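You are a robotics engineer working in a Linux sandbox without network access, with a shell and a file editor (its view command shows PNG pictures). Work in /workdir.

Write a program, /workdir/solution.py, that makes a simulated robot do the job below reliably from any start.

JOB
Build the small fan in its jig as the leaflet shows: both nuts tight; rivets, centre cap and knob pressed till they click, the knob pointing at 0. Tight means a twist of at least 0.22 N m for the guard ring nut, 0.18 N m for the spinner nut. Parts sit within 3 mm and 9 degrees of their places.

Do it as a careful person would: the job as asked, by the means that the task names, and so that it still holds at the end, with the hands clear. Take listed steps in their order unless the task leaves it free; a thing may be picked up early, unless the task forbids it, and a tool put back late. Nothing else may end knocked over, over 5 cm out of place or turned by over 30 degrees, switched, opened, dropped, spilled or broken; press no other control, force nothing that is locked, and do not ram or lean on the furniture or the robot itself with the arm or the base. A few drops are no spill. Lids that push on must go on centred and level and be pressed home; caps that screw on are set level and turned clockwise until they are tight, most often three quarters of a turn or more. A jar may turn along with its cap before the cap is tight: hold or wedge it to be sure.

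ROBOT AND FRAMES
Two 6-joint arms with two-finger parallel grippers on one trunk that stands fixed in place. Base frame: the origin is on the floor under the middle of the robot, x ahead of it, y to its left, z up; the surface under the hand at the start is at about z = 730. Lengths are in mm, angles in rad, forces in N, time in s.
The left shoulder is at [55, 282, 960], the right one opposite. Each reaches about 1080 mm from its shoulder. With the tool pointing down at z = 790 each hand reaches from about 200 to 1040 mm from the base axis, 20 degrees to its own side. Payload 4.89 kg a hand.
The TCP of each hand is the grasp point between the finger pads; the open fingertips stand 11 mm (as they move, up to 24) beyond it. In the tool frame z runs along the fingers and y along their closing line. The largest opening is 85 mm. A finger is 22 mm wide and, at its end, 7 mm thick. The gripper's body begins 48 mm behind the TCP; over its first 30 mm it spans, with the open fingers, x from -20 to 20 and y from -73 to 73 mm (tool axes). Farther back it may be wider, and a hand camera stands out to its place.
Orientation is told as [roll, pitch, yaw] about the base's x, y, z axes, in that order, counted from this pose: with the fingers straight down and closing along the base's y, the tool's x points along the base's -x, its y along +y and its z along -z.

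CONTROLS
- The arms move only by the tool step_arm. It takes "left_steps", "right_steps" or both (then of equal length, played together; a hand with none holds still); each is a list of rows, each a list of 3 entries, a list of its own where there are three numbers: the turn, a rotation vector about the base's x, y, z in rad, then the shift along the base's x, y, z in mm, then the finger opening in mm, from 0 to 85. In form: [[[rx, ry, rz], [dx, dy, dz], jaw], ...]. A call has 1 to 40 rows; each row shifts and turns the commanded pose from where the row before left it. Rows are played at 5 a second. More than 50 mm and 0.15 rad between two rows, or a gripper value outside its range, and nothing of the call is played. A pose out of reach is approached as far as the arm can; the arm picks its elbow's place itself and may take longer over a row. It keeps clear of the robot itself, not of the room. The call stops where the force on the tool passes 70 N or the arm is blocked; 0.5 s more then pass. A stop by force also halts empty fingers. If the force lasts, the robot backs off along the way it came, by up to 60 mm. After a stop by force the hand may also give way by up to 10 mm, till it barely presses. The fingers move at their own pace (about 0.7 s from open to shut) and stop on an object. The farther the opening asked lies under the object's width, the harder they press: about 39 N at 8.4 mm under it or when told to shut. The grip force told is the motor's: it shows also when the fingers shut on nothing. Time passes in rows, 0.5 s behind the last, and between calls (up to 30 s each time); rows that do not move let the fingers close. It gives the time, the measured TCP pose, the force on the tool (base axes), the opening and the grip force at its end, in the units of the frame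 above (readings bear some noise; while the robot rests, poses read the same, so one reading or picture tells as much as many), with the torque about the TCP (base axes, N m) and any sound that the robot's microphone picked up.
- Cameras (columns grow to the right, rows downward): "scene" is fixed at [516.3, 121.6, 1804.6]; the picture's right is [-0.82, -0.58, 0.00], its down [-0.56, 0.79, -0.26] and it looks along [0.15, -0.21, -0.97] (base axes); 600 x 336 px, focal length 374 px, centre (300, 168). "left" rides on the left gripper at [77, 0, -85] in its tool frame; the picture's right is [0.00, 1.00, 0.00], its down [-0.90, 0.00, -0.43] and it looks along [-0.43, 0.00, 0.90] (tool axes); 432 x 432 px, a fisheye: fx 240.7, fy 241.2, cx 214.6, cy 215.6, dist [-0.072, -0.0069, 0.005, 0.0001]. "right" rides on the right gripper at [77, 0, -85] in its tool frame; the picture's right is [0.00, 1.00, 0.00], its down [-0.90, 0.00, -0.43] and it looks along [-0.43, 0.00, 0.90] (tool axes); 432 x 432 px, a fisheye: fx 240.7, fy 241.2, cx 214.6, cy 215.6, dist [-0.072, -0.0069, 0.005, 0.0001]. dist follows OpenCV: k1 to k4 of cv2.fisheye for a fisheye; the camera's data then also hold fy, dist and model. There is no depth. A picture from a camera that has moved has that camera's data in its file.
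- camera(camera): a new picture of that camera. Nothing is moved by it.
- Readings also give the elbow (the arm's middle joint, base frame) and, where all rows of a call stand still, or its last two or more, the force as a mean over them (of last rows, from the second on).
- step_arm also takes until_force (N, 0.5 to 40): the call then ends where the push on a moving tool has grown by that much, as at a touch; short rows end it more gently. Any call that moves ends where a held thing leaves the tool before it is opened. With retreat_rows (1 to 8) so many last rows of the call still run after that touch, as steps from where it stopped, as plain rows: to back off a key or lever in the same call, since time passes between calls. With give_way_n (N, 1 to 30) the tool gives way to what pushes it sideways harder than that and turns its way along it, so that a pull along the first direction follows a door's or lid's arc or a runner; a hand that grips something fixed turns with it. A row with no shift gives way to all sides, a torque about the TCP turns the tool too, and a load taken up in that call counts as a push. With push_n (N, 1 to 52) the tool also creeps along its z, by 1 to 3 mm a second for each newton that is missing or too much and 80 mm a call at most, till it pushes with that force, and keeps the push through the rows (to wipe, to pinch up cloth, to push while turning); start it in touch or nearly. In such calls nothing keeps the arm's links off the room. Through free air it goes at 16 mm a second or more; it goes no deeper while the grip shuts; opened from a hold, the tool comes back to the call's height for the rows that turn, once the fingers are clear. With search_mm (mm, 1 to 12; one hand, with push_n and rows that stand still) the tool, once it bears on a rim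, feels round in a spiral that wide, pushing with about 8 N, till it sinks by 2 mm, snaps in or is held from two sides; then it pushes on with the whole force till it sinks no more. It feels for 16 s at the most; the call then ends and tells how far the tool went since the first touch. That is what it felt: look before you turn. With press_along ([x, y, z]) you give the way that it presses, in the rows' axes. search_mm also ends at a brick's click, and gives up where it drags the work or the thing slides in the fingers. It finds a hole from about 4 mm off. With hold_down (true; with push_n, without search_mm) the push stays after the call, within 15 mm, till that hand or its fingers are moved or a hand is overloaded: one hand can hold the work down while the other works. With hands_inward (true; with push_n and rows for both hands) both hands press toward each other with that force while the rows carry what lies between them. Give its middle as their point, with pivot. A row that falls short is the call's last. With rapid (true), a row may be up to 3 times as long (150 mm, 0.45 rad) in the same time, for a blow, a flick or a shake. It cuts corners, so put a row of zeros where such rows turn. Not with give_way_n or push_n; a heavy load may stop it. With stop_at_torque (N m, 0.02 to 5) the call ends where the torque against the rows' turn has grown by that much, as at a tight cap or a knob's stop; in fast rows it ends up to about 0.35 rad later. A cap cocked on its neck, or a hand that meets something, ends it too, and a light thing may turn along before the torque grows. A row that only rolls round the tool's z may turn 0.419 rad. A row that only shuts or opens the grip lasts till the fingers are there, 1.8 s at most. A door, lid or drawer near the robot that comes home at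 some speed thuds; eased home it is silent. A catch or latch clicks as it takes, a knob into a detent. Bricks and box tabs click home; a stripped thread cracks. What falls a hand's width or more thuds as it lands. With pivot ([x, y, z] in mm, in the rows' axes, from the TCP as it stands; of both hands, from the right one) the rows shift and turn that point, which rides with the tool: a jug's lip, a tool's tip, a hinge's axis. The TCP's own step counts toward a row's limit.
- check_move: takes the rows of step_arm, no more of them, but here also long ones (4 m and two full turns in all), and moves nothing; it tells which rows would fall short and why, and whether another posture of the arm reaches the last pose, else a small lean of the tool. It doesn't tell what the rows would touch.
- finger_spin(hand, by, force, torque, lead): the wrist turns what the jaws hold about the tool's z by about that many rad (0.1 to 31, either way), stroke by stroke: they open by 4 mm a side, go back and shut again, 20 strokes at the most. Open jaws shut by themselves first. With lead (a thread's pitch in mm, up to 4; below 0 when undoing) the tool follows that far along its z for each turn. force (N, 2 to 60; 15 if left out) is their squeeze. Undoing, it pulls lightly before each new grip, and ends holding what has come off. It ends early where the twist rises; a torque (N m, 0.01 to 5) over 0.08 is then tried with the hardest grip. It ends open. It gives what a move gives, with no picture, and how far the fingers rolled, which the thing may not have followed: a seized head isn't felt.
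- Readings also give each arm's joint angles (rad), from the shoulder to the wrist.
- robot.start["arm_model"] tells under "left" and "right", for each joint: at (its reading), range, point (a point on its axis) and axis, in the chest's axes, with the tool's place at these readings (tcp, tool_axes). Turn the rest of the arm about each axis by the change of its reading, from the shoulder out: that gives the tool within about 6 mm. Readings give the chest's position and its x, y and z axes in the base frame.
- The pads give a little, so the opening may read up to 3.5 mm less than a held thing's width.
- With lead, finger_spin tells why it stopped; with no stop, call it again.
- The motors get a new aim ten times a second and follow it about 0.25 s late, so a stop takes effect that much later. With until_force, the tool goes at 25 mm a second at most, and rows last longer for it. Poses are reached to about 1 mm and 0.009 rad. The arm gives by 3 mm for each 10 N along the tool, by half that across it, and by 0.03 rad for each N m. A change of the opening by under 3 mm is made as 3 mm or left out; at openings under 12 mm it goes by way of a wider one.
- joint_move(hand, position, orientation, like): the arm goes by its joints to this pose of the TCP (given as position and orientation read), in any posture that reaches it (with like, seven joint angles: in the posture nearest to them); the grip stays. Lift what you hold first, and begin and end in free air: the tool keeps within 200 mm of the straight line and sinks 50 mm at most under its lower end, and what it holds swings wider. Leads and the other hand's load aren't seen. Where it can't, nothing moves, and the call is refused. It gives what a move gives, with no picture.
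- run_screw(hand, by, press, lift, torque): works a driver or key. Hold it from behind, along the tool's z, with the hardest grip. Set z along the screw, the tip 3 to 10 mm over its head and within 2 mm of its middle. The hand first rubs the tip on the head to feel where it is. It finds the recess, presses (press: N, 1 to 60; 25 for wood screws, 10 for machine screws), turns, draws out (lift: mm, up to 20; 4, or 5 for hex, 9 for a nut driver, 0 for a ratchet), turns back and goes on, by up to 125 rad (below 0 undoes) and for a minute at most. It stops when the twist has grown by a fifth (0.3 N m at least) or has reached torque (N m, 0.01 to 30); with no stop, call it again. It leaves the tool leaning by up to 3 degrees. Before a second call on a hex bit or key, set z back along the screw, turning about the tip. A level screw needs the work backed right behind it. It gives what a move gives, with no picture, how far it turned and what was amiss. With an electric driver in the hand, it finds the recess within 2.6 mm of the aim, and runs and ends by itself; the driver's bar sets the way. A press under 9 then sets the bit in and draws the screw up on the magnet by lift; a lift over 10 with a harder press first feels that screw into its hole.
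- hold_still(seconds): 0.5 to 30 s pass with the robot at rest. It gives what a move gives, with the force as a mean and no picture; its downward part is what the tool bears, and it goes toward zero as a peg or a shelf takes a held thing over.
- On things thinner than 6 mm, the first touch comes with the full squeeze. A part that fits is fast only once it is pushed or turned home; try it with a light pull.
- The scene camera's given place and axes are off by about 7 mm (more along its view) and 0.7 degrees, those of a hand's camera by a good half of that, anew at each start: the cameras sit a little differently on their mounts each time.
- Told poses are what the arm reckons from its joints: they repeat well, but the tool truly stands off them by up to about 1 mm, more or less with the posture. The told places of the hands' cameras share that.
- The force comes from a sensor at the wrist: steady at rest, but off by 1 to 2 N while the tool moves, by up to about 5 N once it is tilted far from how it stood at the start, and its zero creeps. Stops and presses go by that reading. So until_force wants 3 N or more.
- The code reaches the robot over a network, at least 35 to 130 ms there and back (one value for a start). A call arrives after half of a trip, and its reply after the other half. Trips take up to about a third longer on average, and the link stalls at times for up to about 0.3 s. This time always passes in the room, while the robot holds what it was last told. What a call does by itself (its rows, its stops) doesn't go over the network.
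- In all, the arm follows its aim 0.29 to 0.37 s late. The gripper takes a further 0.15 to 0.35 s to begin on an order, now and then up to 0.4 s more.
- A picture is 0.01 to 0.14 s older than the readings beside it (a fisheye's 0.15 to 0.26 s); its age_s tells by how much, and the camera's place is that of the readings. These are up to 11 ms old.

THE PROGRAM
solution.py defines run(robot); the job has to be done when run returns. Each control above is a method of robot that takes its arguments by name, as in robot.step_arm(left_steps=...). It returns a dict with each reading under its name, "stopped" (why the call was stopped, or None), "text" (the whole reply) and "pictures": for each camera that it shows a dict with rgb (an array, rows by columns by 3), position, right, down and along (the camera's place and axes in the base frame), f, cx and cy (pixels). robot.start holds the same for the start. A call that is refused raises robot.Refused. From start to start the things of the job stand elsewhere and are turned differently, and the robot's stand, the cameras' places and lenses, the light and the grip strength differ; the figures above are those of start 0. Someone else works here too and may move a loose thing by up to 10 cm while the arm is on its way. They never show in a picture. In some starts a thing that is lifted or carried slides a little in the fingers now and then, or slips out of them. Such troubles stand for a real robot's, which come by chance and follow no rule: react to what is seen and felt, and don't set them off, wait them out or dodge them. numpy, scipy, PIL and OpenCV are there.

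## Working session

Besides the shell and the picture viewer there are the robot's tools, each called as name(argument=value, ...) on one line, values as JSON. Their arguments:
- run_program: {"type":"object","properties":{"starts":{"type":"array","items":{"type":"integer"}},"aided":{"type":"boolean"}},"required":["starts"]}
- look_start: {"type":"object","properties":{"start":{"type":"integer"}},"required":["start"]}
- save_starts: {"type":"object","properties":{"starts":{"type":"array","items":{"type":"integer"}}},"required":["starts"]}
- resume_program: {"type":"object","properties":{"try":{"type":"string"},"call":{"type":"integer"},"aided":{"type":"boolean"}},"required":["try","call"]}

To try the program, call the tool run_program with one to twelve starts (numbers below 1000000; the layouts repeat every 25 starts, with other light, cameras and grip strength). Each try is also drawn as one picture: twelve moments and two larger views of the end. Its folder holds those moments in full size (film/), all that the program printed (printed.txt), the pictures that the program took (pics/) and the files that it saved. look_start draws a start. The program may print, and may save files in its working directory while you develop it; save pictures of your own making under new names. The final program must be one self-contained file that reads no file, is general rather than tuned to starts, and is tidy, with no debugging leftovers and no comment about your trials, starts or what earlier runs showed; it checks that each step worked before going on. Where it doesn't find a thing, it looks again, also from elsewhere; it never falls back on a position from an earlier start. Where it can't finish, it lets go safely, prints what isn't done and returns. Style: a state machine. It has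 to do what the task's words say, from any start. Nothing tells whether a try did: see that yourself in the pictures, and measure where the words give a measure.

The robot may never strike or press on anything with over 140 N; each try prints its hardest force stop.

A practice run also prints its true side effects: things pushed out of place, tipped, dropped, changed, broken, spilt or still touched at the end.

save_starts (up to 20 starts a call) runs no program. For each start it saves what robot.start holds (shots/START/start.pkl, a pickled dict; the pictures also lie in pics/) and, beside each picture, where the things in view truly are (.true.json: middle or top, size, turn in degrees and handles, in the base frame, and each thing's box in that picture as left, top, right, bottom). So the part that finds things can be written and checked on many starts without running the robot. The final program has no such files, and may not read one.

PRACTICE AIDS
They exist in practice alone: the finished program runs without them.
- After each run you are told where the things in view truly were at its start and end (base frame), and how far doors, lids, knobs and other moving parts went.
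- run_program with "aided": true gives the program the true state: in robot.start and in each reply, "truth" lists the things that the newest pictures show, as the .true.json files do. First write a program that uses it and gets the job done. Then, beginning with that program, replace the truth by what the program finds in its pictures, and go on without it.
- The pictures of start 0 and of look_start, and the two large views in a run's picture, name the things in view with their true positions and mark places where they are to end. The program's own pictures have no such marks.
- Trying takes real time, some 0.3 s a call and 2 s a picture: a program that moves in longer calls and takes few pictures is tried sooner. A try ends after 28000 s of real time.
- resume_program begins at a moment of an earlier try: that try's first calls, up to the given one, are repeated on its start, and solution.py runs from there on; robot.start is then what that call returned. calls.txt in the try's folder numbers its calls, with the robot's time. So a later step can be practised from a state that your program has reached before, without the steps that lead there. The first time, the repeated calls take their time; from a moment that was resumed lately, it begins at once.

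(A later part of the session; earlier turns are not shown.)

```bash
cd /workdir; cat src/e_parts.py src/f_find.py
```

```text
# ---------------------------------------------------------------- the parts

# tool: the tool's pose in the part's frame.  builds: whether the grasp serves to build the part in, and
# not just to move it.  short: how far above its seat the part may be let go.
Grasp = namedtuple("Grasp", "cost tool width builds short", defaults=(True, 0.0))
# Where fingers can close on a part in any attitude: the point between them and their closing line.
Nip = namedtuple("Nip", "cost point across width")


def pinch(point, yaw, lean, width, side=0.0):
    """The tool's pose with the point on the line of its fingertips, that far to the camera's side."""
    return tool_pose(point, yaw, lean) @ pose([-side, 0, -fingertip(width)])


class Part:
    """A round part that is held by its sides.  Its frame lies in the middle of its underside."""

    folds = 0            # it looks the same after each of so many turns; 0 for any turn
    grip_yaws = (0.0,)   # the turns of the tool with which it is gripped, but for those of its folds
    most_lean = 0.3      # how far the tool may lean as it is built in
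    offset = np.zeros(3)  # from half its height to the middle of its bulk
    give = (8, 8, 0.6, 0.02, 0.02, 0.3)  # how far it may lie from a guess
    viewing = 150.0      # how far the camera keeps from it for a close look
    hollow = 0.0         # the radius of the round hole in its underside
    play = 0.06          # how far it may turn about the tool's axis as the fingers shut
    overturns = True         # whether it can come to lie upside down
    side_tilt = np.pi / 2    # its tilt when it rests on its side
    fallen_colour = None     # the feature that sets it off wherever it may fall, if that is not its colour

    def __init__(self, name, colour, radius, height, width, lowest):
        self.name, self.colour, self.radius, self.height = name, colour, radius, height
        self.width, self.lowest = width, lowest
        self.middle, self.sole = UP * height / 2 + self.offset, radius - 0.5
        self.tint = (self.fallen_colour or colour) + "ness"

    def outline(self, eye):
        return drum(self.colour, self.radius - 0.2, 0, self.height, eye) + self.crown(self.radius - 0.3, eye)

    def crown(self, radius, eye):
        """The stretch of its top's rim, or from below its underside's, that is seen against its own side."""
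        rim = circle("any", UP * self.height, radius, 36) if eye[2] > 0 else circle("any", 0, self.sole, 36)
        return [subset(rim, (np.sum(rim.outward * unit(eye - rim.points), 1) > 0.12)
                       & (abs(eye[2] - self.height / 2) > self.height))]

    def marks(self, eye):
        """The edges that tell how it is turned."""
        return []

    def shape(self, eye):
        return self.outline(eye) + self.marks(eye)

    def underside_marks(self):
        return [circle("dark", 0, self.hollow, int(20 + self.hollow))] if self.hollow else []

    def any_outline(self, eye):
        """The outline from any side and against any background."""
        return recoloured(self.outline(eye), "any") if self.fallen_colour == "black" else self.outline(eye)

    def silhouette(self, eye):
        """The edges of the patch of colour that it makes."""
        return self.any_outline(eye)

    def any_side(self, eye):
        """With it, the marks that tell its top from its underside."""
        steep = unit(eye - self.middle)[2]
        marks = self.marks(eye) if steep > 0.4 else self.underside_marks() if steep < -0.4 else []
        return self.any_outline(eye) + marks

    def pattern(self, mean):
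        """How much a spot looks like it; mean(feature, inner, outer, z) is that of a ring around the spot."""
        return mean("greenness", 0, 21, self.height) - mean("greenness", 29, 34, self.height / 2)

    def plane(self):
        """The height at which the pattern is looked for."""
        return self.height

    def body(self):
        """Points that span it."""
        rim = heading(np.arange(12) * np.pi / 6) * self.radius
        return np.vstack([rim, rim + UP * self.height])

    def solids(self):
        """Sets of points that span what cannot be seen through, the largest first."""
        return [self.body()]

    def heart(self):
        """The middle of its largest patch of colour."""
        return self.middle

    def skin(self):
        """Points all over it."""
        rim = heading(np.arange(36) * np.pi / 18) * self.width / 2
        return np.vstack([rim + UP * z for z in np.linspace(0, self.height, 4)])

    def stack(self, P):
        """The room that it takes, as upright rings."""
        centre = apply(P, self.middle)
        radius = self.radius + self.height / 2 * np.sin(tilt_of(P))
        return [(*centre[:2], 0, radius, apply(P, self.body())[:, 2].max())]

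    def turns(self, P):
        count = self.folds or 24
        return [P @ pose(yaw=2 * np.pi * k / count) for k in range(count)]

    def attitudes(self, count=160, yaws=(0.0,)):
        """Rotations spread over all the ways in which it may come to rest after a fall."""
        return [Rotation.from_euler("zyz", [yaw, tilt, 2.4 * k]).as_matrix()
                for k, tilt in enumerate(np.arccos(np.linspace(1, -1, count))) for yaw in yaws]

    def grasps(self, P):
        return [Grasp(abs(lean) + 0.3 * min(1.0, abs(lean) / self.most_lean),
                      pinch(UP * (self.lowest + (11 - abs(20 * lean)) * np.sin(abs(lean))), yaw, lean, self.width,
                            20 * lean), self.width, abs(lean) <= self.most_lean)
                for lean in (0.0, 0.02, 0.045, 0.1, -0.1, 0.2, -0.2, 0.3, -0.3) for yaw in self.grip_yaws]

    def nips(self):
        lines = heading(np.arange(12) * np.pi / 6)
        return ([Nip(0.0, self.middle, line, self.width) for line in heading(np.arange(12) * np.pi / 12)]
                + [Nip(0.5, self.middle + line * (self.width / 2 - 6), UP, self.height) for line in lines])

    def lies(self):
        """The ways to let go of it on the board, so that it falls upright or stays on its side: cost, and its up."""
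        tilts = [(tilt + 0.2, tilt) for tilt in (0.25, 0.5, 0.75, 0.95)] + [(2.5, self.side_tilt)]
        return [(0.0, UP)] + [(cost, way * np.sin(tilt) + UP * np.cos(tilt))
                              for cost, tilt in tilts if tilt for way in heading(np.arange(24) * np.pi / 12)]

    def rests(self, floor, P):
        """The poses in which it may be set down on the floor (a level pose) when it now lies at P."""
        return [floor @ pose(yaw=yaw_of(P))]

    def settled(self, P):
        """How it lies after it has been let go at P."""
        return P

    def guesses(self, cell, spot):
        """How it may lie, seen at the spot: flat, or sloping from the board's edge down to the table."""
        x, y, _ = apply(inverse(cell.jig), spot)
        around = heading(np.arange(180) * np.pi / 90)
        borne = on_board(x + self.radius * around[:, 0], y + self.radius * around[:, 1])
        beyond = self.radius * np.cos(np.pi * borne.mean())
        poses = [cell.in_jig([x, y, floor]) for floor, likely in (
            (BOARD_TOP, beyond < 2.2), (0.0, beyond > self.radius - 3)) if likely]
        if beyond > 0.3 and borne.any():
            slope = 0.4
            for _ in range(6):
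                overhang = self.radius + (beyond - self.height / 2 * np.sin(slope)) / np.cos(slope)
                slope = np.arcsin(min(0.7, BOARD_TOP / overhang))
            middle = pose([x, y, self.radius * np.sin(slope) + self.height / 2 * np.cos(slope)],
                          turn(unit(np.cross(around[borne].sum(0), UP)) * slope))
            poses.append(cell.jig @ middle @ pose(-self.middle))
        return poses


class RingNut(Part):
    most_lean = 0.05
    overturns = False
    fallen_colour = "black"

    def outline(self, eye):
        bore = [circle(self.colour, UP * self.height * (eye[2] > 0), 12.6, 32, inward=True)]
        return drum(self.colour, self.radius, 0, self.height, eye, 32) + bore * int(abs(unit(eye)[2]) > 0.3)

    def shape(self, eye):
        return recoloured(self.outline(eye), "any")

    def silhouette(self, eye):
        return drum(self.tint, self.radius, 0, self.height, eye, 32)

    def pattern(self, mean):
        darker = np.clip((mean("light", 14, 19, 14) - mean("light", 0, 9, 14)) / 0.35, 0, 1)
        filled = mean("greyness", 0, 5, 7) * (1 - darker)
        return mean("greyness", 14, 19, 14) - np.maximum(filled, mean("greyness", 27, 32, 7))

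    def skin(self):
        return np.vstack([super().skin(), super().skin() * [0.6, 0.6, 1]])

    def nips(self):
        return super().nips() + [Nip(0.8, line * 16.0 + UP * z, line, 11.0)
                                 for line in heading(np.arange(12) * np.pi / 6) for z in (2.0, 12.0)]


class Hub(Part):
    folds = 3
    grip_yaws = np.arange(8) * np.pi / 12

    def marks(self, eye):
        z = self.height
        slot = polygon("dark", [(19, 5.25, z), (10.3, 5.25, z), (10.3, -5.25, z), (19, -5.25, z)], 2.5, False)
        return repeated(slot, 3) + self.bore(z)

    def underside_marks(self):
        return self.bore(0.0)

    def bore(self, z):
        return repeated([segment("dark", (4.4, -6, z), (4.4, 6, z), (1, 0, 0), 6)], 3)

    def pattern(self, mean):
        return super().pattern(mean) * np.clip((mean("light", 20, 23, 18) - mean("light", 0, 18, 18)) / 0.1, 0, 1)


class Cap(Part):
    hollow = 21.3

    def outline(self, eye):
        return drum("green", 24.3, 0, self.height - 2.0, eye) + self.crown(23.0, eye)

    def pattern(self, mean):
        holes = mean("light", 19, 22, 16) - mean("light", 0, 18, 16)
        return super().pattern(mean) * np.clip(2 - holes / 0.05, 0, 1)


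class Spinner(Part):
    most_lean = 0.05
    hollow = 2.5
    side_tilt = 1.85

    def outline(self, eye):
        return (beside(drum("grey", self.radius, 0, 2.5, eye), eye, 16.0, 2.5, self.height)
                + beside(drum("grey", 15.7, 2.5, self.height, eye, 36), eye, self.radius + 0.5, 0, 2.5)
                + self.crown(13.6, eye) * int(eye[2] > 0))

    def any_outline(self, eye):
        rim = circle("any", UP * 19.5, 15.3, 36)
        sight = rim.points - eye
        before_flange = np.linalg.norm(rim.points + sight * 17 / abs(sight[:, 2:]) - UP * 2.5, axis=1) < 19
        return self.outline(eye) + [subset(rim, before_flange & (np.sum(rim.outward * sight, 1) > 0))]

    def pattern(self, mean):
        whiteness = np.clip(2 + (mean("light", 0, 13, 21) - mean("light", 27, 32, 3)) / 0.2, 0, 1)
        solid = np.minimum(mean("greyness", 0, 8, 14), mean("greyness", 15, 19, 3))
        return whiteness * solid - mean("greyness", 27, 32, 3)

    def plane(self):
        return 8.0

    def body(self):
        rim = heading(np.arange(12) * np.pi / 6)
        return np.vstack([rim * self.radius, rim * self.width / 2 + UP * self.height])

    def skin(self):
        return np.vstack([super().skin(), heading(np.arange(36) * np.pi / 18) * self.radius + UP * 1.5])

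    def nips(self):
        return [Nip(cost, UP * z, line, width) for cost, z, width in ((0.0, 13.0, self.width), (0.3, 2.0, 42.0))
                for line in heading(np.arange(12) * np.pi / 12)]


class Knob(Part):
    folds = 1
    grip_yaws = (np.arange(8) + 0.5) * np.pi / 4
    hollow = 3.0
    play = 0.01
    fallen_colour = "black"

    def outline(self, eye):
        return drum("grey", 15.0, 0, self.height - 1.5, eye, 40) + self.crown(13.6, eye)

    def silhouette(self, eye):
        return drum(self.tint, 15.0, 0, self.height - 1.5, eye, 40)

    def marks(self, eye):
        return polygon("light", [(-1.3, -4.3, self.height), (13, 0, self.height), (-1.3, 4.3, self.height)], 1.5)

    def pattern(self, mean):
        return mean("greyness", 0, 12, 16) - mean("greyness", 19, 24, 8)


class Guard(Part):
    """The basket and the grille: each has a rim with four tabs."""

    folds = 4
    grip_yaws = np.arange(6) * np.pi / 12
    viewing = 240.0
    give = (16, 16, 3, 0.03, 0.03, 0.3)
    tab_reach, hole_circle = 132.0, 120.6
    overturns = False
    fallen_colour = "grey"

    def tabs(self):
        return heading(POST_ANGLES) * self.hole_circle

    def body(self):
        rings = [heading(np.arange(24) * np.pi / 12) * radius + UP * z for radius, z in self.underside]
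        return np.vstack([*rings, heading(POST_ANGLES) * self.tab_reach + UP * self.tab_floor])

    def solids(self):
        rim = [[heading(angle + side) * radius + UP * z for side in (0, np.pi / 12) for radius in (107, 110)
                for z in (self.underside[-1][1], self.profile[-1][2])] for angle in np.arange(24) * np.pi / 12]
        return [spanned((0, 0, *self.profile[0][1:])), *np.array(rim),
                *(spanned((x, y, self.tab_radius, self.tab_top)) for x, y, _ in self.tabs())]

    def heart(self):
        return UP * self.profile[0][2]

    def stack(self, P):
        base = P[2, 3] + self.radius * np.sin(tilt_of(P))
        return ([(*P[:2, 3], inner, outer, base + top) for inner, outer, top in self.profile]
                + [(*tab[:2], 0, self.tab_radius, base + self.tab_top) for tab in apply(P, self.tabs())])

    def border(self, eye):
        """The edges that stay in sight when more is built on it."""
        return self.rim(eye) + self.tab_edges()

    def tab_outlines(self, colour, half, z):
        corners = [(self.radius + 3, -half, z), (self.tab_reach, -half, z), (self.tab_reach, half, z),
                   (self.radius + 3, half, z)]
        edges = [*polygon(colour, corners, 5, False),
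                 circle("any", np.array([self.hole_circle, 0, self.tab_floor]), 3.3, 8, inward=True)]
        R = turn(UP * np.pi / 4)
        return repeated([Edge(edge.feature, *(part @ R.T for part in edge[1:])) for edge in edges], 4)

    def nips(self):
        return []

    def guesses(self, cell, spot):
        return [pose([*spot[:2], cell.jig[2, 3] + BOARD_TOP])]


class Basket(Guard):
    play = 0.01
    rim_height, tab_floor, tab_top, tab_radius = 44.0, 44.0, 50.0, 18.0
    underside = ((43, 0), (80, 10), (110, 33))
    profile = ((0, 46, 3), (46, 58, 6), (58, 68, 9), (68, 77, 12), (77, 85, 16), (85, 92, 21), (92, 98, 27),
               (98, 110, 45))

    def outline(self, eye):
        return self.rim(eye) + [circle("any", UP * 3, 13.0, 20, inward=True), circle("grey", UP * 3, 43.0, 24)]

    def rim(self, eye):
        rim = circle("grey", UP * 45, self.radius, 60)
        return [subset(rim, np.sum(rim.outward * (eye - rim.points), 1) < 0)]

    def tab_edges(self):
        return self.tab_outlines("grey", 13.0, 47.0)

    def marks(self, eye):
        return self.tab_edges() + repeated([circle("any", np.array([30.5, 0, 3]), 3.0, 6, inward=True)], 4)

    def pattern(self, mean):
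        return mean("greyness", 17, 40, 3) - np.maximum(mean("greyness", 0, 8, 2), mean("greyness", 70, 100, 15))

    def plane(self):
        return 3.0

    def grasps(self, P):
        return [Grasp(abs(lean) + abs(angle), pinch(heading(angle) * 108 + UP * 35, angle + flip, lean, 3.0), 3.0)
< truncated lines 348-544 >
...lean)), yaw, np.pi + lean, head, side), head, False)
                    for side in (6.5, -6.5) for yaw in (0, np.pi) for lean in (0, 0.1, -0.1)]
        return self.crosswise(tilt)

    def crosswise(self, tilt):
        """Grasps from above on a lying rivet; the one that leaves its head to the other hand serves to build."""
        # Each way: its cost, the gripped place on the axis, the pads' offset from it, their turn, the width.
        ways = [(0.3 + 0.02 * abs(off), 18.0, [off, 0], 0, self.width) for off in (0, -5, 5, 9, 12)]
        ways += [(0.9, 8.0, [off, 0], 0, 5.6) for off in (-8.5, -12)]
        ways += [(0.7 + 0.03 * abs(off), 12.4, [0, off], np.pi / 2, 23.2) for off in (0, 6, -6, 8, -8) if tilt < 1.72]
        ways = [(cost + 2 * abs(skew), z, off, yaw + flip + skew, width)
                for cost, z, off, yaw, width in ways for flip in (0, np.pi) for skew in (0, 0.22, -0.22)]
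        leans = ([0, 0, 0], [0.1, 0, 0], [-0.1, 0, 0], [0, 0.1, 0], [0, -0.1, 0])
        return [Grasp(cost + 0.12 * (4.8 - depth) + 3 * np.linalg.norm(lean),
                      pose(UP * z, turn([0, -tilt, 0]) @ turn(lean)) @ pinch([*off, -depth], yaw, 0, width),
                      width, cost == 0 and tilt < 1.72)
                for cost, z, off, yaw, width in [(0, 8.0, [-8.5, 0], np.pi, 5.6), *ways]
                for depth in (4.8, 2.5) for lean in leans]


BASKET = Basket("basket", "grey", 109.3, 50.0, 3.0, 35.0)
RING_NUT = RingNut("guard ring nut", "grey", 21.2, 14.0, 42.5, 5.0)
HUB = Hub("hub", "green", 24.5, 18.0, 49.0, 6.0)
BLADE = Blade("blade", "green", 30.0, 14.5, 2.8, 9.6)
SPINNER = Spinner("spinner nut", "grey", 21.0, 21.0, 31.0, 7.0)
GRILLE = Grille("grille", "green", 109.3, 43.0, 40.0, 31.0)
RIVET = Rivet("rivet", "black", 7.0, 24.0, 14.0, 16.0)
CAP = Cap("centre cap", "green", 24.5, 16.0, 49.0, 4.0)
KNOB = Knob("knob", "grey", 16.0, 16.0, 29.5, 4.0)


# ---------------------------------------------------------------- finding the parts

# A part that has tumbled may lie any way up, or lean on something.
Found = namedtuple("Found", "part pose trust tumbled", defaults=(False,))
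LEAST_TRUST, SURE = 0.4, 2.0


def spots(cell, view, part):
    """The places in the view that look like the part, best first."""
    size, reach = (1.5 if part is RIVET else 2.0 if part.radius < 50 else 3.0), min(part.radius, 40.0)
    names = ("greyness", "greenness", "light", "black")
    centre = [*(view.eye + view.camera[:3, 2] * 120)[:2], cell.jig[2, 3] + BOARD_TOP + part.plane()]
    half = (0.8 if part is RIVET else 1.0) * (view.eye[2] - centre[2]) + part.radius
    maps, seen, points = view.plan(pose(centre), min(360.0, half), size, names)
    x, y, _ = np.moveaxis(apply(inverse(cell.jig), points), -1, 0)

    def mean(name, inner, outer, _):
        ring = outer / size, inner / size - (inner == 0)
        known = seen & ((x > TABLE_FRONT) | (inner < reach))
        return disc_mean(maps[names.index(name)] * known, *ring) / np.maximum(disc_mean(known, *ring), 0.2)

    in_sight = disc_mean(seen, part.radius / size) > (0.5 if isinstance(part, Guard) else 0.85)
    score = part.pattern(mean) * in_sight * (x > TABLE_FRONT - 12) * (x < 170) * (np.abs(y) < -WALL_Y - 30)
    return [points[k] for k in peaks(score, 1.5 * reach / size, 0.25, 8 if part is RIVET else 4)]


def likeness(view, part, P):
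    """How well the colours in and around the part, at that pose, are those of its pattern."""
    def mean(name, inner, outer, z):
        radii = np.sqrt(np.linspace(inner ** 2, outer ** 2, 7)[1::2])
        ring = (radii[:, None, None] * heading(np.arange(30) * np.pi / 15)).reshape(-1, 3)
        centre = part.middle * [1, 1, 0] + UP * z
        points = apply(P, centre) + ring if part is RIVET else apply(P, centre + ring)
        pixels = view.project(points)
        seen = view.shows(pixels)
        return view.sample(name, pixels[seen]).mean() if seen.any() else 0.0

    return float(np.clip(part.pattern(mean) / 0.55, 0, 1))


def best_turn(views, part, P, span, marks=None):
    """The pose turned about its own axis, by up to the span either way, so that its marks are borne out best."""
    turns = [P @ pose(yaw=yaw) for yaw in np.arange(-span, span, min(0.07, 2.0 / part.radius))]
    return max(turns, key=lambda T: sum(
        view.best_offset(T, joined((marks or part.marks)(apply(inverse(T), view.eye))), 0)[1] for view in views))


def locate(views, part, guesses, search):
    """The part's pose that the views bear out best, starting from the guesses."""
    def promise(P):
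        return sum(view.best_offset(P, joined(part.outline(apply(inverse(P), view.eye))), search, 2.0)[1]
                   for view in views)

    def explains(found):
        points = sum(len(edge.points) for view in views
                     for edge in part.outline(apply(inverse(found.pose), view.eye)))
        return (found.trust - 0.3) * points

    give, fits = part.give, []
    for guess in sorted(guesses, key=promise, reverse=True)[:3]:
        about = pose(apply(guess, part.middle))
        P, share = fit(views, part.outline, guess, give, (5, 4, 3, 2, 1.5), search, about)
        if part.marks(views[0].eye):
            P = best_turn(views, part, P, np.pi / part.folds)
            P, share = fit(views, part.shape, P, give, (3, 2, 1.5), about=pose(apply(P, part.middle)))
        fits.append(Found(part, P, share * np.mean([likeness(view, part, P) for view in views])))
    return max(fits, key=explains, default=Found(part, pose(), 0.0))


def best_fit(*fits):
    return max(fits, key=lambda result: result[1])


def fit_turning(views, part, shape, guess, give, span, **options):
    """Like fit, but with a scan of the turns within the span: the few marks of a guard are easily missed."""
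    P, share = fit(views, shape, guess, give, **options)
    if not isinstance(part, Guard):
        return P, share
    return best_fit((P, share), fit(views, shape, best_turn(views, part, P, span), give, **options))


def colouring(views, part, P):
    """How well the colour is the part's (0 to 1), at those points inside it that the views show."""
    inside, colours = apply(P, 0.25 * part.heart() + 0.75 * part.solids()[0]), []
    for view in views:
        pixels = view.project(inside)
        colours += [*view.sample(part.tint, pixels[view.shows(pixels)])]
    return sum(colours) / max(len(colours), 10)


def judged(views, part, P, share, tumbled=False):
    """The part at that pose, trusted by the share of its edges that is borne out and by its colour."""
    return Found(part, P, share * min(1.15, 1.4 * colouring(views, part, P)), tumbled)


def fit_near(views, part, guess, give, search):
    """The part as found by a fit that starts at the guess, or by one that first scans around it."""
    return judged(views, part, *best_fit(*(fit(views, part.shape, guess, give, (4, 3, 2, 1.5), pixels)
                                           for pixels in (0, search))))


def in_hand(view, part, shape, held):
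    """How the part sits in the fingers: its pose in the tool frame."""
    pads, give = view.tool @ pose([0, 0, fingertip(view.opening) - 5]), (1.0, 0.5, 0.4, 0.01, 0.012, part.play)
    P, share = fit_turning([view], part, shape, view.tool @ held, give, 0.15, about=pads)
    if share < 0.4 and isinstance(part, Guard):
        P, share = best_fit((P, share), *(fit_turning([view], part, shape, raised(view.tool @ held, -slid), give,
                                                      0.15, about=pads) for slid in (3.0, 6.0, 9.0)))
    return inverse(view.tool) @ P if share > 0.3 else held


def centre_of(found):
    return apply(found.pose, found.part.middle)


def coincide(found, other):
    reach = max(9.0, 0.7 * min(found.part.radius, other.part.radius))
    return np.linalg.norm(centre_of(found) - centre_of(other)) < reach


def distinct(candidates, least):
    """The most trusted of the candidates, such that no two take the same room."""
    kept = []
    for found in sorted(candidates, key=lambda found: -found.trust):
        if found.trust > least and all(np.linalg.norm((centre_of(found) - centre_of(other))[:2])
                                       > 0.7 * (found.part.radius + other.part.radius) for other in kept):
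            kept.append(found)
    return kept


def things_in(cell, view, parts):
    """The parts of these kinds that lie loose in the view."""
    return [locate([view], part, part.guesses(cell, spot), 6) for part in parts for spot in spots(cell, view, part)]


# ---------------------------------------------------------------- finding a part that has tumbled

def hoop(views, part, near):
    """The pose of a guard, at any tilt near that point, that suits the views best: a search that narrows."""
    chance, around = np.random.default_rng(0), heading(np.arange(32) * np.pi / 16)
    tries = np.r_[near, 0, 0, 0] + chance.normal(size=(50000, 6)) * [70, 70, 60, 0.45, 0.45, 0]
    for blur in (11.0, 9.0, 7.0, 5.0, 3.5, 2.5, 2.0):
        rim = around * (part.radius - 1.5), around * (part.radius + 2 * blur)
        heart = around[::4] * 0.8 * part.profile[0][1] + part.heart() - UP * part.rim_height
        inner, outer, heart = (tries[:, None, :3] + points @ turn(-tries[:, 3:]) for points in (*rim, heart))
        score = 0.0
        for view in views:
            size = (1 + round(blur * view.focal[0] / np.linalg.norm(near - view.eye)),) * 2
            band = cv2.blur(cv2.dilate(view.features[part.colour + "ness"] * view.free, np.ones(size)), size)
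            solid = cv2.blur(cv2.erode(view.features[part.tint] * view.free, np.ones((3, 3))), size)
            score += np.mean(view.read(band, inner) * view.read((1 - band) * view.free, outer), 1)
            score += 0.3 * np.mean(view.read(solid, heart), 1)
        best = tries[np.argsort(score)[-300:]]
        tries = np.repeat(best, 25, 0) + chance.normal(size=(7500, 6)) * blur * [0.5, 0.5, 0.7, 0.006, 0.006, 0]
    return pose(best[-1, :3], turn(best[-1, 3:])) @ pose(-UP * part.rim_height)


def strays(cell, view, part):
    """The places, nearest first, at which the view shows a patch of the part's colour that nothing known explains."""
    view, table = cell.unexplained(view, part), cell.jig[2, 3]
    (colour,), seen, points = view.plan(pose([*view.eye[:2], table + 15]), 280, 2.0, [part.tint])
    x, y, _ = np.moveaxis(apply(inverse(cell.jig), points), -1, 0)
    colour *= seen & (x > TABLE_FRONT) & (x < 170) & (np.abs(y) < -WALL_Y - 30)
    solid = cv2.morphologyEx(colour, cv2.MORPH_OPEN, np.ones((4, 4), np.uint8))
    rays = [np.linspace(view.eye, points[k], 80) for k in peaks(disc_mean(solid, min(part.radius, 24) / 2), 22, 0.3)]
    return [ray[np.argmax(ray[:, 2] < np.maximum(cell.ground(ray, cell.rings()) + 8, table + 16))] for ray in rays]


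def blob(cell, views, part, near):
    """The place near that one at which the views agree best on a patch of the part's colour."""
    steps = np.arange(-60, 61, 4.0)
    places = np.stack(np.meshgrid(steps, steps, np.arange(-130, 81, 5.0)), -1).reshape(-1, 3)
    score = np.exp(-np.sum((places / [120, 120, 400]) ** 2, 1)) * (places[:, 2] > cell.jig[2, 3] - near[2])
    for view in (cell.unexplained(view, part) for view in views):
        radius = min(part.radius, 24) * view.focal[0] / np.linalg.norm(near - view.eye)
        solid = cv2.morphologyEx(view.features[part.tint] * view.free, cv2.MORPH_OPEN, np.ones((5, 5), np.uint8))
        score *= 0.05 + view.read(disc_mean(solid, radius), near + places)
    return near + places[np.argmax(score)]


def evidence(cell, views, found):
    """The edge points that the views bear out, less those that they do not; sinking in or floating counts against."""
    part, P, total = found.part, found.pose, 0.0
    for view in views:
        for edge in joined(part.any_side(apply(inverse(P), view.eye))):
            pixels, _, good, seen = view.seek(P, edge, 1.5)
            good &= np.linalg.norm(pixels - view.project(apply(P, edge.points)), axis=1) < 1.2
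            total += np.sum(good) - np.sum(seen & ~good)
    points = apply(P, part.body())
    sunk = np.max(cell.floor(points) - points[:, 2])
    afloat = np.min(points[:, 2] - cell.ground(points, [ring for other in cell.loose + cell.built
                                                        if not coincide(found, other)
                                                        for ring in other.part.stack(other.pose)], 3.0))
    return total / len(views) - 6 * max(0.0, sunk - 2.5) - 2 * np.clip(afloat - 2.5, 0, 10)


def locate_tumbled(cell, views, part, spot):
    """The pose of a part that lies with its heart near the spot, any way up."""
    def promise(P):
        return sum(view.best_offset(P, joined(part.silhouette(apply(inverse(P), view.eye))), 16, 4.0)[1]
                   for view in views)

    def refit(shape, P, give, reaches, search=0):
        return judged(views, part, *fit(views, shape, P, give, reaches, search, pose(apply(P, part.middle))), True)

    guesses = sorted((pose(spot, R) @ pose(-part.heart()) for R in part.attitudes()), key=promise)[-12:]
    rough = sorted((refit(part.silhouette, P, (15, 15, 15, 0.2, 0.2, 0.2), (7, 5, 4, 3), 16) for P in guesses),
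                   key=lambda found: found.trust)[-4:]
    flip = pose(part.middle, turn([np.pi, 0, 0])) @ pose(-part.middle)
    poses = [P for found in rough for P in (found.pose, found.pose @ flip) if part.overturns or P[2, 2] > 0]
    if part.marks(views[0].eye):
        poses = [best_turn(views, part, P, np.pi / part.folds, part.any_side) for P in poses]
    fits = [refit(part.any_side, P, (4, 4, 4, 0.1, 0.1, 0.1), (4, 3, 2, 1.5)) for P in poses]
    return max(fits, key=lambda found: evidence(cell, views, found))


def locate_guard(views, part, near):
    """The pose of a guard that lies near that point at any tilt."""
    P = hoop(views, part, near)
    P, _ = fit(views, part.outline, P, (6, 6, 6, 0.06, 0.06, 0.01), (5, 4, 3), about=pose(apply(P, part.middle)))
    P = best_turn(views, part, P, np.pi / part.folds)
    return judged(views, part, *fit(views, part.shape, P, (3, 3, 3, 0.03, 0.03, 0.1), (3, 2, 1.5)), True)


def reconsider(cell, views, usual, spot):
    """The part as it was found in one of its usual poses, unless the views speak for another."""
    part, views = usual.part, [cell.down_to(view, spot[2]) for view in views]
    other = locate_tumbled(cell, views, part, spot)
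    if tilt_of(other.pose) < 0.5 and not cell.is_raised(other):
        again = locate(views, part, part.guesses(cell, centre_of(other)), 6)
        usual = max(usual, again, key=lambda found: found.trust)
    alike = (np.linalg.norm(centre_of(usual) - centre_of(other)) < 3.5
             and usual.pose[:3, 2] @ other.pose[:3, 2] > np.cos(0.25))
    better = not alike and evidence(cell, views, other) > evidence(cell, views, usual) + 4
    return other if other.trust > LEAST_TRUST and (better or usual.trust <= LEAST_TRUST) else usual
```

```bash
cd /workdir; cat src/g_cell.py src/h_plan.py
```

```text
# ---------------------------------------------------------------- the work cell

SWEEP = [(-130, 170), (-110, 330), (-130, -170), (-170, -350), (10, -280), (10, 280), (-120, 470), (-120, -470),
         (-200, 70), (-200, -70), (0, 0)]


class Cell:
    """Both hands, the jig's pose and what stands in the way; moves through free air."""

    def __init__(self, robot):
        self.left, self.right = Hand(robot, "left", robot.start), Hand(robot, "right", robot.start)
        self.jig = pose([800.0, -50.0, 730.0])
        self.loose, self.built = [], []
        self.unseen = 170.0      # how high things may stand that are not known
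        self.blocked = []        # tool poses on the way to which the fingers met something
        self.daring = 0.0        # how much less room than usual will do for a grasp

    def in_jig(self, position, yaw=0.0):
        return self.jig @ pose(position, yaw=yaw)

    def is_raised(self, found):
        return centre_of(found)[2] - self.jig[2, 3] > RAISED

    def holes(self):
        """The rivets' seats, once the grille is on."""
        return [pose([*tab[:2], self.jig[2, 3] + RIVET_SEAT]) for found in self.built if found.part is GRILLE
                for tab in apply(found.pose, GRILLE.tabs())]

    def sockets(self):
        """The poses in which a rivet may stand loose."""
        return [self.in_jig([*hole, RACK_TOP - 12]) for hole in RACK_HOLES] + [raised(P, 2.5) for P in self.holes()]

    def hand_for(self, point):
        return self.left if apply(inverse(self.jig), point)[1] > 0 else self.right

    def hands_for(self, found):
        """The hands that may take the part, each with its cost.  A lying rivet goes from the right to the left."""
        y = apply(inverse(self.jig), centre_of(found))[1]
        if found.part is RIVET and tilt_of(found.pose) > 0.5:
            return [(self.right, 0.0)]
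        return [(hand, np.interp(-hand.side * y, (0, 1, 400), (0, 0.1, 0.6)))
                for hand, most in ((self.left, 150), (self.right, 420)) if -hand.side * y < most]

    # ---- room

    def rings(self, without=None, built=True):
        """The room that the parts take."""
        return [ring for found in self.loose + self.built * built if found is not without
                for ring in found.part.stack(found.pose)]

    def floor(self, points):
        """The height of the board or the table under each point."""
        return self.jig[2, 3] + BOARD_TOP * on_board(*apply(inverse(self.jig), points).T[:2])

    def ground(self, points, rings, margin=0.0):
        """The height of whatever stands under each point, or within margin of it."""
        fixed = np.c_[apply(self.jig, FIXED_RINGS[:, :3])[:, :2], FIXED_RINGS[:, 2:] + [0, 0, self.jig[2, 3]]]
        cx, cy, inner, outer, top = np.vstack([fixed, np.reshape(rings, (-1, 5))]).T
        away = np.hypot(points[:, :1] - cx, points[:, 1:2] - cy)
        on_rings = (away < outer + margin) & ((away > inner - margin) | (inner == 0))
        x, y, _ = apply(inverse(self.jig), points).T[..., None]
        near, far, right, left, high = FIXED_BOXES.T
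        on_boxes = (x > near - margin) & (x < far + margin) & (y > right - margin) & (y < left + margin)
        return np.maximum((on_rings * top).max(1), (on_boxes * (self.jig[2, 3] + high)).max(1))

    def clearance(self, hand, T, opening, rings, margin, load=(), floor=0.0):
        """How far the hand, with the load's points (tool frame), is above everything and above the floor."""
        points = apply(T, np.vstack([hull(round(opening)), np.reshape(load, (-1, 3))]))
        wrist = hand.reach.solve(T).wrist - UP * 65
        return min(np.min(points[:, 2] - np.maximum(self.ground(points, rings, margin), self.jig[2, 3] + floor)),
                   np.min(wrist[:, 2] - self.ground(wrist, rings, 60.0)))

    def covers(self, point, margin=0.0):
        """Whether the point lies under or over the basket, once that is built in."""
        return bool(self.built) and np.linalg.norm((point - self.jig[:3, 3])[:2]) < BASKET.radius + margin

    def is_below(self, found):
        """Whether the part lies under the basket, or close to that."""
        return self.covers(centre_of(found), 50.0) and centre_of(found)[2] < self.jig[2, 3] + MOTOR_TOP

    def clearance_below(self, T, opening, found, margin, load=()):
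        """Like clearance, for a hand that reaches in under the basket to take that part."""
        points = apply(T, np.vstack([hull(round(opening)), np.reshape(load, (-1, 3))]))
        basket = self.built[0].pose
        covered = self.ground(points, BASKET.stack(basket), 8.0) > basket[2, 3]
        roof = np.interp(np.linalg.norm((points - basket[:3, 3])[:, :2], axis=1) - 8.0, *zip(*BASKET.underside))
        return min(np.min(points[:, 2] - self.ground(points, self.rings(without=found, built=False), margin)),
                   np.min(np.where(covered, basket[2, 3] + roof - 4.0 - points[:, 2], np.inf)))

    def off_wall(self, hand, T):
        """The spare room between the arm and the wall."""
        corners = apply(T, [(97, 0, -85), (0, 73, -48), (0, -73, -48), (0, 50, 12), (0, -50, 12)])
        y = apply(inverse(self.jig), np.vstack([hand.reach.solve(T).wrist, corners]))[:, 1]
        return min(y[:3].min() - 72, y[3:].min() - 20) - WALL_Y

    def reaches(self, hand, T):
        return min(hand.reach.solve(T)[:3]) > 3 and self.off_wall(hand, T) > 0

    def within_reach(self, hand, T):
        """The pose, shifted level till the arm reaches it."""
        inward = unit((hand.reach.base - T[:3, 3]) * [1, 1, 0])
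        for _ in range(100):
            posture = hand.reach.solve(T)
            way = ((posture.stretch < 2) * inward - (posture.room < 0) * inward
                   + (self.off_wall(hand, T) < 0) * self.jig[:3, 1])
            if not way.any():
                break
            T = shifted(T, 3.0 * way)
        return T

    # ---- moves

    def crossing(self, hand, goal):
        """Poses from where the hand is to the goal, turning the way that its last joint allows."""
        start = hand.aim
        normal = np.cross(start[:3, 2], goal[:3, 2])
        swing = unit(normal) * np.arctan2(np.linalg.norm(normal), start[:3, 2] @ goal[:3, 2])
        short = yaw_of((turn(swing) @ start[:3, :3]).T @ goal[:3, :3])
        for twist in (short, short - np.sign(short) * 2 * np.pi):
            count = int(max(2, distance(start, goal) / 25, np.hypot(twist, np.linalg.norm(swing)) / 0.11)) + 1
            path = [pose(start[:3, 3] + s * (goal - start)[:3, 3], turn(s * swing) @ start[:3, :3])
                    @ pose(yaw=s * twist) for s in np.linspace(0, 1, count + 1)]
            if np.abs(np.diff([hand.reach.solve(T).roll for T in path])).max() < 2.0:
                break
        return path

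    def travel(self, hand, goal, load=(), rest=2):
        """Go up as far as is needed, across, and slowly down to the goal."""
        rings, opening = self.rings(), max(hand.width, hand.jaw)
        room = self.clearance(hand, goal, opening, rings, 0.0, load)
        if room < -8.0:
            raise Setback(f"there is no room for the {hand.name} hand")
        path = self.crossing(hand, raised(goal, np.clip(50.0 - room, 0.0, 22.0)))
        floor = max(self.unseen, BOARD_TOP + GRILLE.height - 7.0)
        lifts = np.array([max(0.0, 12.0 - self.clearance(hand, T, opening, rings, 16.0, load, floor)) for T in path])
        heights = np.array([T[2, 3] for T in path])
        needed = maximum_filter(heights + lifts, 3, mode="nearest")
        roof = np.minimum(np.maximum.accumulate(needed), np.maximum.accumulate(needed[::-1])[::-1])
        rows, last = [], hand.aim
        for T in [self.within_reach(hand, raised(T, lift)) for T, lift in zip(path, roof - heights)]:
            if np.abs(T - last).max() > 1e-3:
                rows += hand.line(T, 40.0, last)
            last = T
        hand.glide(rows + hand.line(goal, 11.0, last), rest)

    def park(self, hand):
        x, y = (470.0, 620.0) if hand is self.left else (520.0, -330.0)
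        place = tool_pose([x, self.jig[1, 3] + y, 1060.0])
        if distance(hand.aim, place) > 60:
            self.travel(hand, place, rest=0)

    def take(self, hand):
        """Make room for this hand."""
        self.park(self.right if hand is self.left else self.left)
        return hand

    # ---- looking

    def look(self, hand, target, away, yaw=0.0, lean=-0.3):
        """A picture of the target from that far along the camera's axis, or from as near as is safe."""
        def aimed(further, more_lean):
            T = tool_pose(target, yaw, lean + more_lean) @ pose(-CAMERA_PLACE - further * CAMERA_AXIS)
            reached = self.within_reach(hand, T)
            return distance(T, reached) + 90 * more_lean, reached

        rings = self.rings()
        for further in np.arange(away, away + 200, 8):
            _, T = min((aimed(further, more) for more in (0.0, 0.15, 0.3, 0.45)), key=lambda option: option[0])
            if all(self.clearance(hand, T, opening, rings, 16.0, floor=self.unseen) > 16
                   for opening in (OPEN, hand.width)):
                break
        else:
            raise Setback("there is no room to look from")
        self.travel(self.take(hand), T)
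        if hand.width < OPEN - 3:
            hand.grip(OPEN)
        return hand.picture()

    def look_twice(self, hand, target, away, lean=-0.3):
        sides = sorted((-0.3 * away, 0.3 * away), key=lambda side: abs(target[1] + side - hand.aim[1, 3]))
        return [self.look(hand, target + [0, side, 0], away, lean=lean) for side in sides]

    def look_aslant(self, hand, target, away):
        """Two pictures of the target from the side: from outside the basket, or over its middle if it lies in it."""
        x, y, _ = self.jig[:3, 3] - target
        inside = self.covers(target) and target[2] > self.jig[2, 3] + MOTOR_TOP
        yaw = np.clip(np.arctan2(-y if inside else y, abs(x)), -1.2, 1.2)
        return [self.look(hand, target, away, yaw + side, 0.0 if inside else 0.3) for side in (-0.5, 0.5)]

    def beside_fan(self, view):
        """The view without the fan and the jig's posts."""
        bodies = [FAN_BASE, np.vstack([MOTOR, SHAFT]), *POST_BODIES]
        if len(self.built) > 1:
            bodies.append(spanned((0, 0, 26, 176), (0, 0, 92, 130), (0, 0, 92, 100)))
        if len(self.built) > 7:
            bodies += [spanned((0, 0, 112, 136), (0, 0, 112, 120))]
            bodies += [spanned((x, y, 14, 125), (x, y, 14, 145)) for x, y, _ in POSTS]
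        return view.past(*(apply(self.jig, body) for body in bodies))

    def solids(self, with_motor):
        """The bodies of all known things; those of the motor and the basket's plate only if asked for."""
        bodies = [apply(self.jig, body) for body in (FAN_BASE, SHAFT, *POST_BODIES, *[MOTOR] * with_motor)]
        return bodies + [apply(found.pose, body) for found in self.loose + self.built
                         for body in found.part.solids()[not with_motor and found.part is BASKET:]]

    def unexplained(self, view, part):
        """The view without the known things that might be taken for the part."""
        return view.past(*self.solids(part.tint == "greyness"))

    def down_to(self, view, height):
        """The view without what the known things hide of a place at that height."""
        return view.past(*(np.maximum(body, [-np.inf, -np.inf, height]) for body in self.solids(True)
                           if body[:, 2].max() > height + 12))

    def take_stock(self, view, wanted):
        """Bring the list of loose parts up to date with the view; wanted tells how many there are of each."""
        def in_plain_sight(found, view):
            ray = unit(centre_of(found) - view.eye)
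            return ray[2] < -0.87 and view.shows(view.project(apply(found.pose, found.part.body()))).all()

        tumbled = [found for found in self.loose if found.tumbled
                   and not (in_plain_sight(found, view) and colouring([view], found.part, found.pose) < 0.3)]
        view = self.beside_fan(view)
        kept = [found for found in self.loose if not found.tumbled and not in_plain_sight(found, view)]
        ranked = [found for found in distinct(things_in(self, view, wanted) + kept, LEAST_TRUST)
                  if not any(coincide(found, other) for other in tumbled)]
        self.loose = tumbled + [found for k, found in enumerate(ranked) if wanted[found.part] + (found.part is RIVET)
                                > sum(other.part is found.part for other in ranked[:k])]

    def survey(self):
        """Find the jig, and with it the true seats of both cameras."""
        hand, self.unseen = self.take(self.right), 170.0
        for place in ([600, -60, 1040], [680, -60, 1070], [600, 40, 1070], [600, -180, 1070]):
            self.travel(hand, tool_pose(place))
            jig = spot_jig(hand.picture(), self.jig[2, 3])
            if jig is not None:
                break
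        else:
            raise Setback("the jig is not in sight")
        self.jig, self.unseen = level(jig, self.jig[2, 3]), 70.0
        views = []
        for hand in (self.right, self.left):
            self.take(hand)
            views.append([])
            for place, yaw, lean in (([-75, 0, 250], 0, 0), ([-120, 0, 190], 0, 0.5), ([-80, 15, 210], 1.57, 0),
                                     ([-60, 0, 175], 0, -0.3), ([-80, -15, 210], -1.57, 0)):
                self.travel(hand, self.within_reach(hand, tool_pose(apply(self.jig, place), yaw, lean)))
                views[-1].append(hand.picture())
        mounts, jig, borne_out = calibrate(views, self.jig)
        if borne_out < 0.45:
            raise Setback("the pictures of the jig do not agree")
        (self.right.mount, self.left.mount), self.jig = mounts, jig


# ---------------------------------------------------------------- planning a grasp

# way: from the pick to where the hand starts, if it reaches in under the basket; else it comes from above.
Plan = namedtuple("Plan", "cost hand grasp pick opening goal way", defaults=(None,))
APPROACH = 24.0
# Ways to come down on a part: what it costs, the room left beside other things, and beside the part.
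APPROACHES = ((0.0, 5.0, 7.0), (0.3, 2.0, 4.0), (0.9, 0.7, 2.0))
LETTING_GO = 8.0


def backed(T, way):
    """The tool's pose that far up, but not across the closing line of its fingers."""
    return shifted(T, way * unit(UP - T[2, 1] * T[:3, 1]))


def on_way(plan, T, length):
    """The tool's pose that far back from T along the way by which the plan approaches."""
    return backed(T, length) if plan.way is None else shifted(T, unit(plan.way) * length)


def ranked(cell, hand, tools, headroom):
    """The numbers of the tool poses that the hand reaches from above, each with its cost, cheapest first."""
    costs = []
    for k, T in enumerate(tools):
        tried = sum(distance(T, B) < 8 and np.linalg.norm(difference(T, B)[1]) < 0.3 for B in cell.blocked)
        if tried < 2 and cell.reaches(hand, T) and cell.reaches(hand, backed(T, headroom)):
            posture = hand.reach.solve(T)
            costs.append((0.06 * abs(posture.roll) + 0.3 * np.arccos(min(1.0, -T[2, 2]))
                          + 0.01 * max(0.0, 30 - min(posture[:3])) + 0.6 * tried, k))
    return sorted(costs)


def first_clear(cell, hand, tools, order, opening, rings, margin):
    for cost, k in order:
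        if all(cell.clearance(hand, backed(tools[k], way), opening, rings, margin - cell.daring) > 1.2 - cell.daring
               for way in (0, 10)):
            return cost, k
    return np.inf, None


def plan_put(cell, hand, grasp, goals, headroom, rings):
    """The cheapest of the goals at which the hand can let go of a part that it holds so, with its cost."""
    tools = [raised(P @ grasp.tool, grasp.short) for P in goals]
    cost, k = first_clear(cell, hand, tools, ranked(cell, hand, tools, headroom - grasp.short),
                          grasp.width + LETTING_GO, rings, 1.2)
    return cost, None if k is None else goals[k]


def plan_move(cell, found, goals, headroom, building, rings=None):
    """The cheapest grasp with which a hand takes the part to one of the goals, or None."""
    part, rings = found.part, cell.rings(without=found) if rings is None else rings
    lies, best = part.turns(found.pose), Plan(np.inf, *[None] * 5)
    grasps = [grasp for grasp in part.grasps(found.pose) if grasp.builds or not building]
    for grasp in sorted(grasps, key=lambda grasp: grasp.cost):
        if grasp.cost >= best.cost:
            break
        picks = [P @ grasp.tool for P in lies]
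        for hand, hand_cost in cell.hands_for(found):
            order = ranked(cell, hand, picks, APPROACH)
            if first_clear(cell, hand, picks, order, grasp.width + 2 * APPROACHES[-1][2], rings, 0.7)[1] is None:
                continue
            put_cost, goal = plan_put(cell, hand, grasp, goals, headroom, rings)
            base = grasp.cost + put_cost + hand_cost
            for extra, margin, gap in APPROACHES:
                if base + extra >= best.cost:
                    break
                opening = grasp.width + 2 * gap
                cost, pick = first_clear(cell, hand, picks, order, opening, rings, margin)
                if base + extra + cost < best.cost:
                    best = Plan(base + extra + cost, hand, grasp, picks[pick], opening, goal)
    return best if best.hand else None


def free_places(cell, found, roomy=False):
    """Level poses on free stretches of the board, nearest first."""
    part, roomy = found.part, roomy or found.part is RIVET
    inset, spacing = min(part.radius, 40.0) + 12, 45 if roomy else 20
    grid = np.array([(x, y, BOARD_TOP) for x in np.arange(BOARD_X[0] + inset, BOARD_X[1] - inset, spacing)
                     for y in np.arange(inset - BOARD_Y, BOARD_Y - inset, spacing)])
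    places = apply(cell.jig, grid)
    room = part.radius + (45 if roomy else 18)
    free = cell.ground(places, cell.rings(without=found), room) < places[:, 2] + 0.5
    return [pose(place) for place in sorted(places[free], key=lambda place: np.linalg.norm(place - centre_of(found)))]


def resting(found, floor):
    """The poses in which the part may be set down on the floor."""
    return [T for P in found.part.rests(floor, found.pose) for T in found.part.turns(P)]


def plan_halt(cell, found, goals, headroom):
    """A move to a free place from where the part can go on to one of the goals, or None."""
    part, rings = found.part, cell.rings(without=found)

    def roomy(P):
        plan = plan_move(cell, Found(part, part.settled(P), 1.0), goals, headroom, True, rings)
        return plan and plan.opening - plan.grasp.width > 13

    for floor in free_places(cell, found)[:8 if part is RIVET else 200]:
        onward = [P for P in part.rests(floor, found.pose) if roomy(P)]
        plan = onward and plan_move(cell, found, [T for P in onward for T in part.turns(P)], APPROACH, False)
        if plan:
            return plan
    return None


def nip_grasps(found):
    """All grasps from above in which the fingers close on the part and pass the rest of it."""
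    up, skin = found.pose[2, :3], found.part.skin()
    for nip in found.part.nips():
        tip, upright = fingertip(nip.width), unit(up - (up @ nip.across) * nip.across)
        for y, lean in product((nip.across, -nip.across), np.arange(-1.1, 1.11, 0.22)):
            z = turn(y * lean) @ -upright
            for cost, side, depth in ((0.0, 0, 7), (0.2, 0, 4), (0.3, 7, 3), (0.3, -7, 3)) * int(z @ up < -0.42):
                tool = pose(nip.point, np.c_[np.cross(y, z), y, z]) @ pose([-side, 0, depth - tip])
                q = apply(inverse(tool), np.vstack([skin - way * upright for way in (0, 8, 16, 24)]))
                beyond = np.abs(q[:, 1]) - nip.width / 2
                if not np.any((np.abs(q[:, 0]) < 12) & (q[:, 2] < tip + 0.5) & (beyond < 16)
                              & ((beyond > 1) | (q[:, 2] < -40))):
                    yield Grasp(nip.cost + cost + 0.5 * abs(up @ y) + 0.2 * lean ** 2, tool, nip.width, False)


def best_lie(part, grasp, lies):
    """The cheapest of the lies that the board leaves the hand room for: its cost, its up, and the hand's shortfall."""
    costs, ups = map(np.array, zip(*lies))
    points = hull(round(grasp.width + LETTING_GO))
    lowest = np.min(apply(grasp.tool, points) @ ups.T + 0.06 * np.minimum(points[:, 2:], 0), 0)
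    short = np.maximum(0.0, np.min(part.body() @ ups.T, 0) + 2.0 - lowest)
    lean = np.arccos(np.clip(-ups @ grasp.tool[:3, 2], -1, 1))
    costs = np.where((short < 7) & (lean < 1.25), costs + 0.1 * short + 0.35 * lean ** 2, np.inf)
    best = np.argmin(costs)
    return costs[best], ups[best], short[best]


def laid(part, floor, up):
    """The part's poses, at any turn, in which it just touches the floor with that direction of it pointing up."""
    tilt = turn(unit(np.cross(up, UP) + [1e-9, 0, 0]) * np.arccos(np.clip(up[2], -1, 1)))
    points = part.body() @ tilt.T
    lying = pose(-np.r_[points[:, :2].mean(0), points[:, 2].min()], tilt)
    return [floor @ pose(yaw=yaw) @ lying for yaw in np.arange(16) * np.pi / 8]


def way_in(cell, found, hand, T, opening, rings, margin):
    """What it costs the hand to get to the part at T, and its shallow way out if that is under the basket."""
    order = ranked(cell, hand, [T], APPROACH)
    cost = first_clear(cell, hand, [T], order, opening, rings, margin)[0]
    if cost < np.inf or not order or not cell.is_below(found) or T[2, 2] < -0.9:
        return cost, None
    back, load = unit(-T[:3, 2] * [1, 1, 0]), apply(inverse(T) @ found.pose, found.part.body())
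    for way in np.arange(0, 200, 12.0)[:, None] * unit(back + 0.35 * UP):
        there = shifted(T, way)
        if (cell.clearance_below(there, opening, found, margin - cell.daring) < 1.2 - cell.daring
                or not cell.reaches(hand, there)):
            break
        if way[2] > 10 and cell.clearance(hand, there, opening, rings, 16.0, load) > 2:
            return order[0][0] + 1.0, way
    return np.inf, None


def plan_righting(cell, found):
    """A move, with any grasp, that leaves the part on a free place and as near to upright as can be, or None."""
    part, rings, options = found.part, cell.rings(without=found), []
    lies = part.lies() + [(4.5, found.pose[2, :3])]
    for grasp in nip_grasps(found):
        lie_cost, up, short = best_lie(part, grasp, lies)
        pick = found.pose @ grasp.tool
        for hand, hand_cost in cell.hands_for(found) * int(lie_cost < np.inf):
            for extra, margin, gap in APPROACHES:
                opening = min(OPEN, grasp.width + 2 * gap)
                cost, way = way_in(cell, found, hand, pick, opening, rings, margin)
                if cost < np.inf:
                    options.append(Plan(grasp.cost + lie_cost + hand_cost + extra + cost, hand,
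                                        grasp._replace(short=short), pick, opening, up, way))
                    break
    places = (free_places(cell, found, True) + free_places(cell, found))[:16]
    for plan, floor in product(sorted(options, key=lambda plan: plan.cost)[:40], places):
        _, goal = plan_put(cell, plan.hand, plan.grasp, laid(part, floor, plan.goal), APPROACH, rings)
        if goal is not None:
            return plan._replace(goal=goal)
    return None


def plan_aside(cell, found):
    """A move to a free place well away from the guards' seat, or None."""
    places = [floor for floor in free_places(cell, found) if not by_guard(cell, floor[:3, 3], 75.0)]
    plans = (plan_move(cell, found, resting(found, floor), APPROACH, False) for floor in places[:20])
    return next((plan for plan in plans if plan), None)


def plan_press(cell, top, rings):
    """The hand that presses best on that point with its shut fingertips, and its pose."""
    tools = [pinch(top + UP * 2 * np.sin(lean), yaw, lean, 0, 9.0 * (lean > 0))
             for lean in np.arange(0, 0.7, 0.12) for yaw in np.arange(24) * np.pi / 12]
    options = []
    for hand in (cell.right, cell.left):
        cost, k = first_clear(cell, hand, tools, ranked(cell, hand, tools, 10.0), 0, rings, 0.5)
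        if k is not None:
            options.append((cost + 0.03 * (distance(hand.aim, tools[k]) > 250), hand, tools[k]))
    if not options:
        raise Setback("its top is out of reach")
    return min(options, key=lambda option: option[0])[1:]


def by_guard(cell, point, margin):
    """Whether the point is under the guards' seat, or within margin of it."""
    return any(np.hypot(point[0] - x, point[1] - y) < outer + margin for x, y, _, outer, _ in BASKET.stack(cell.jig))
```

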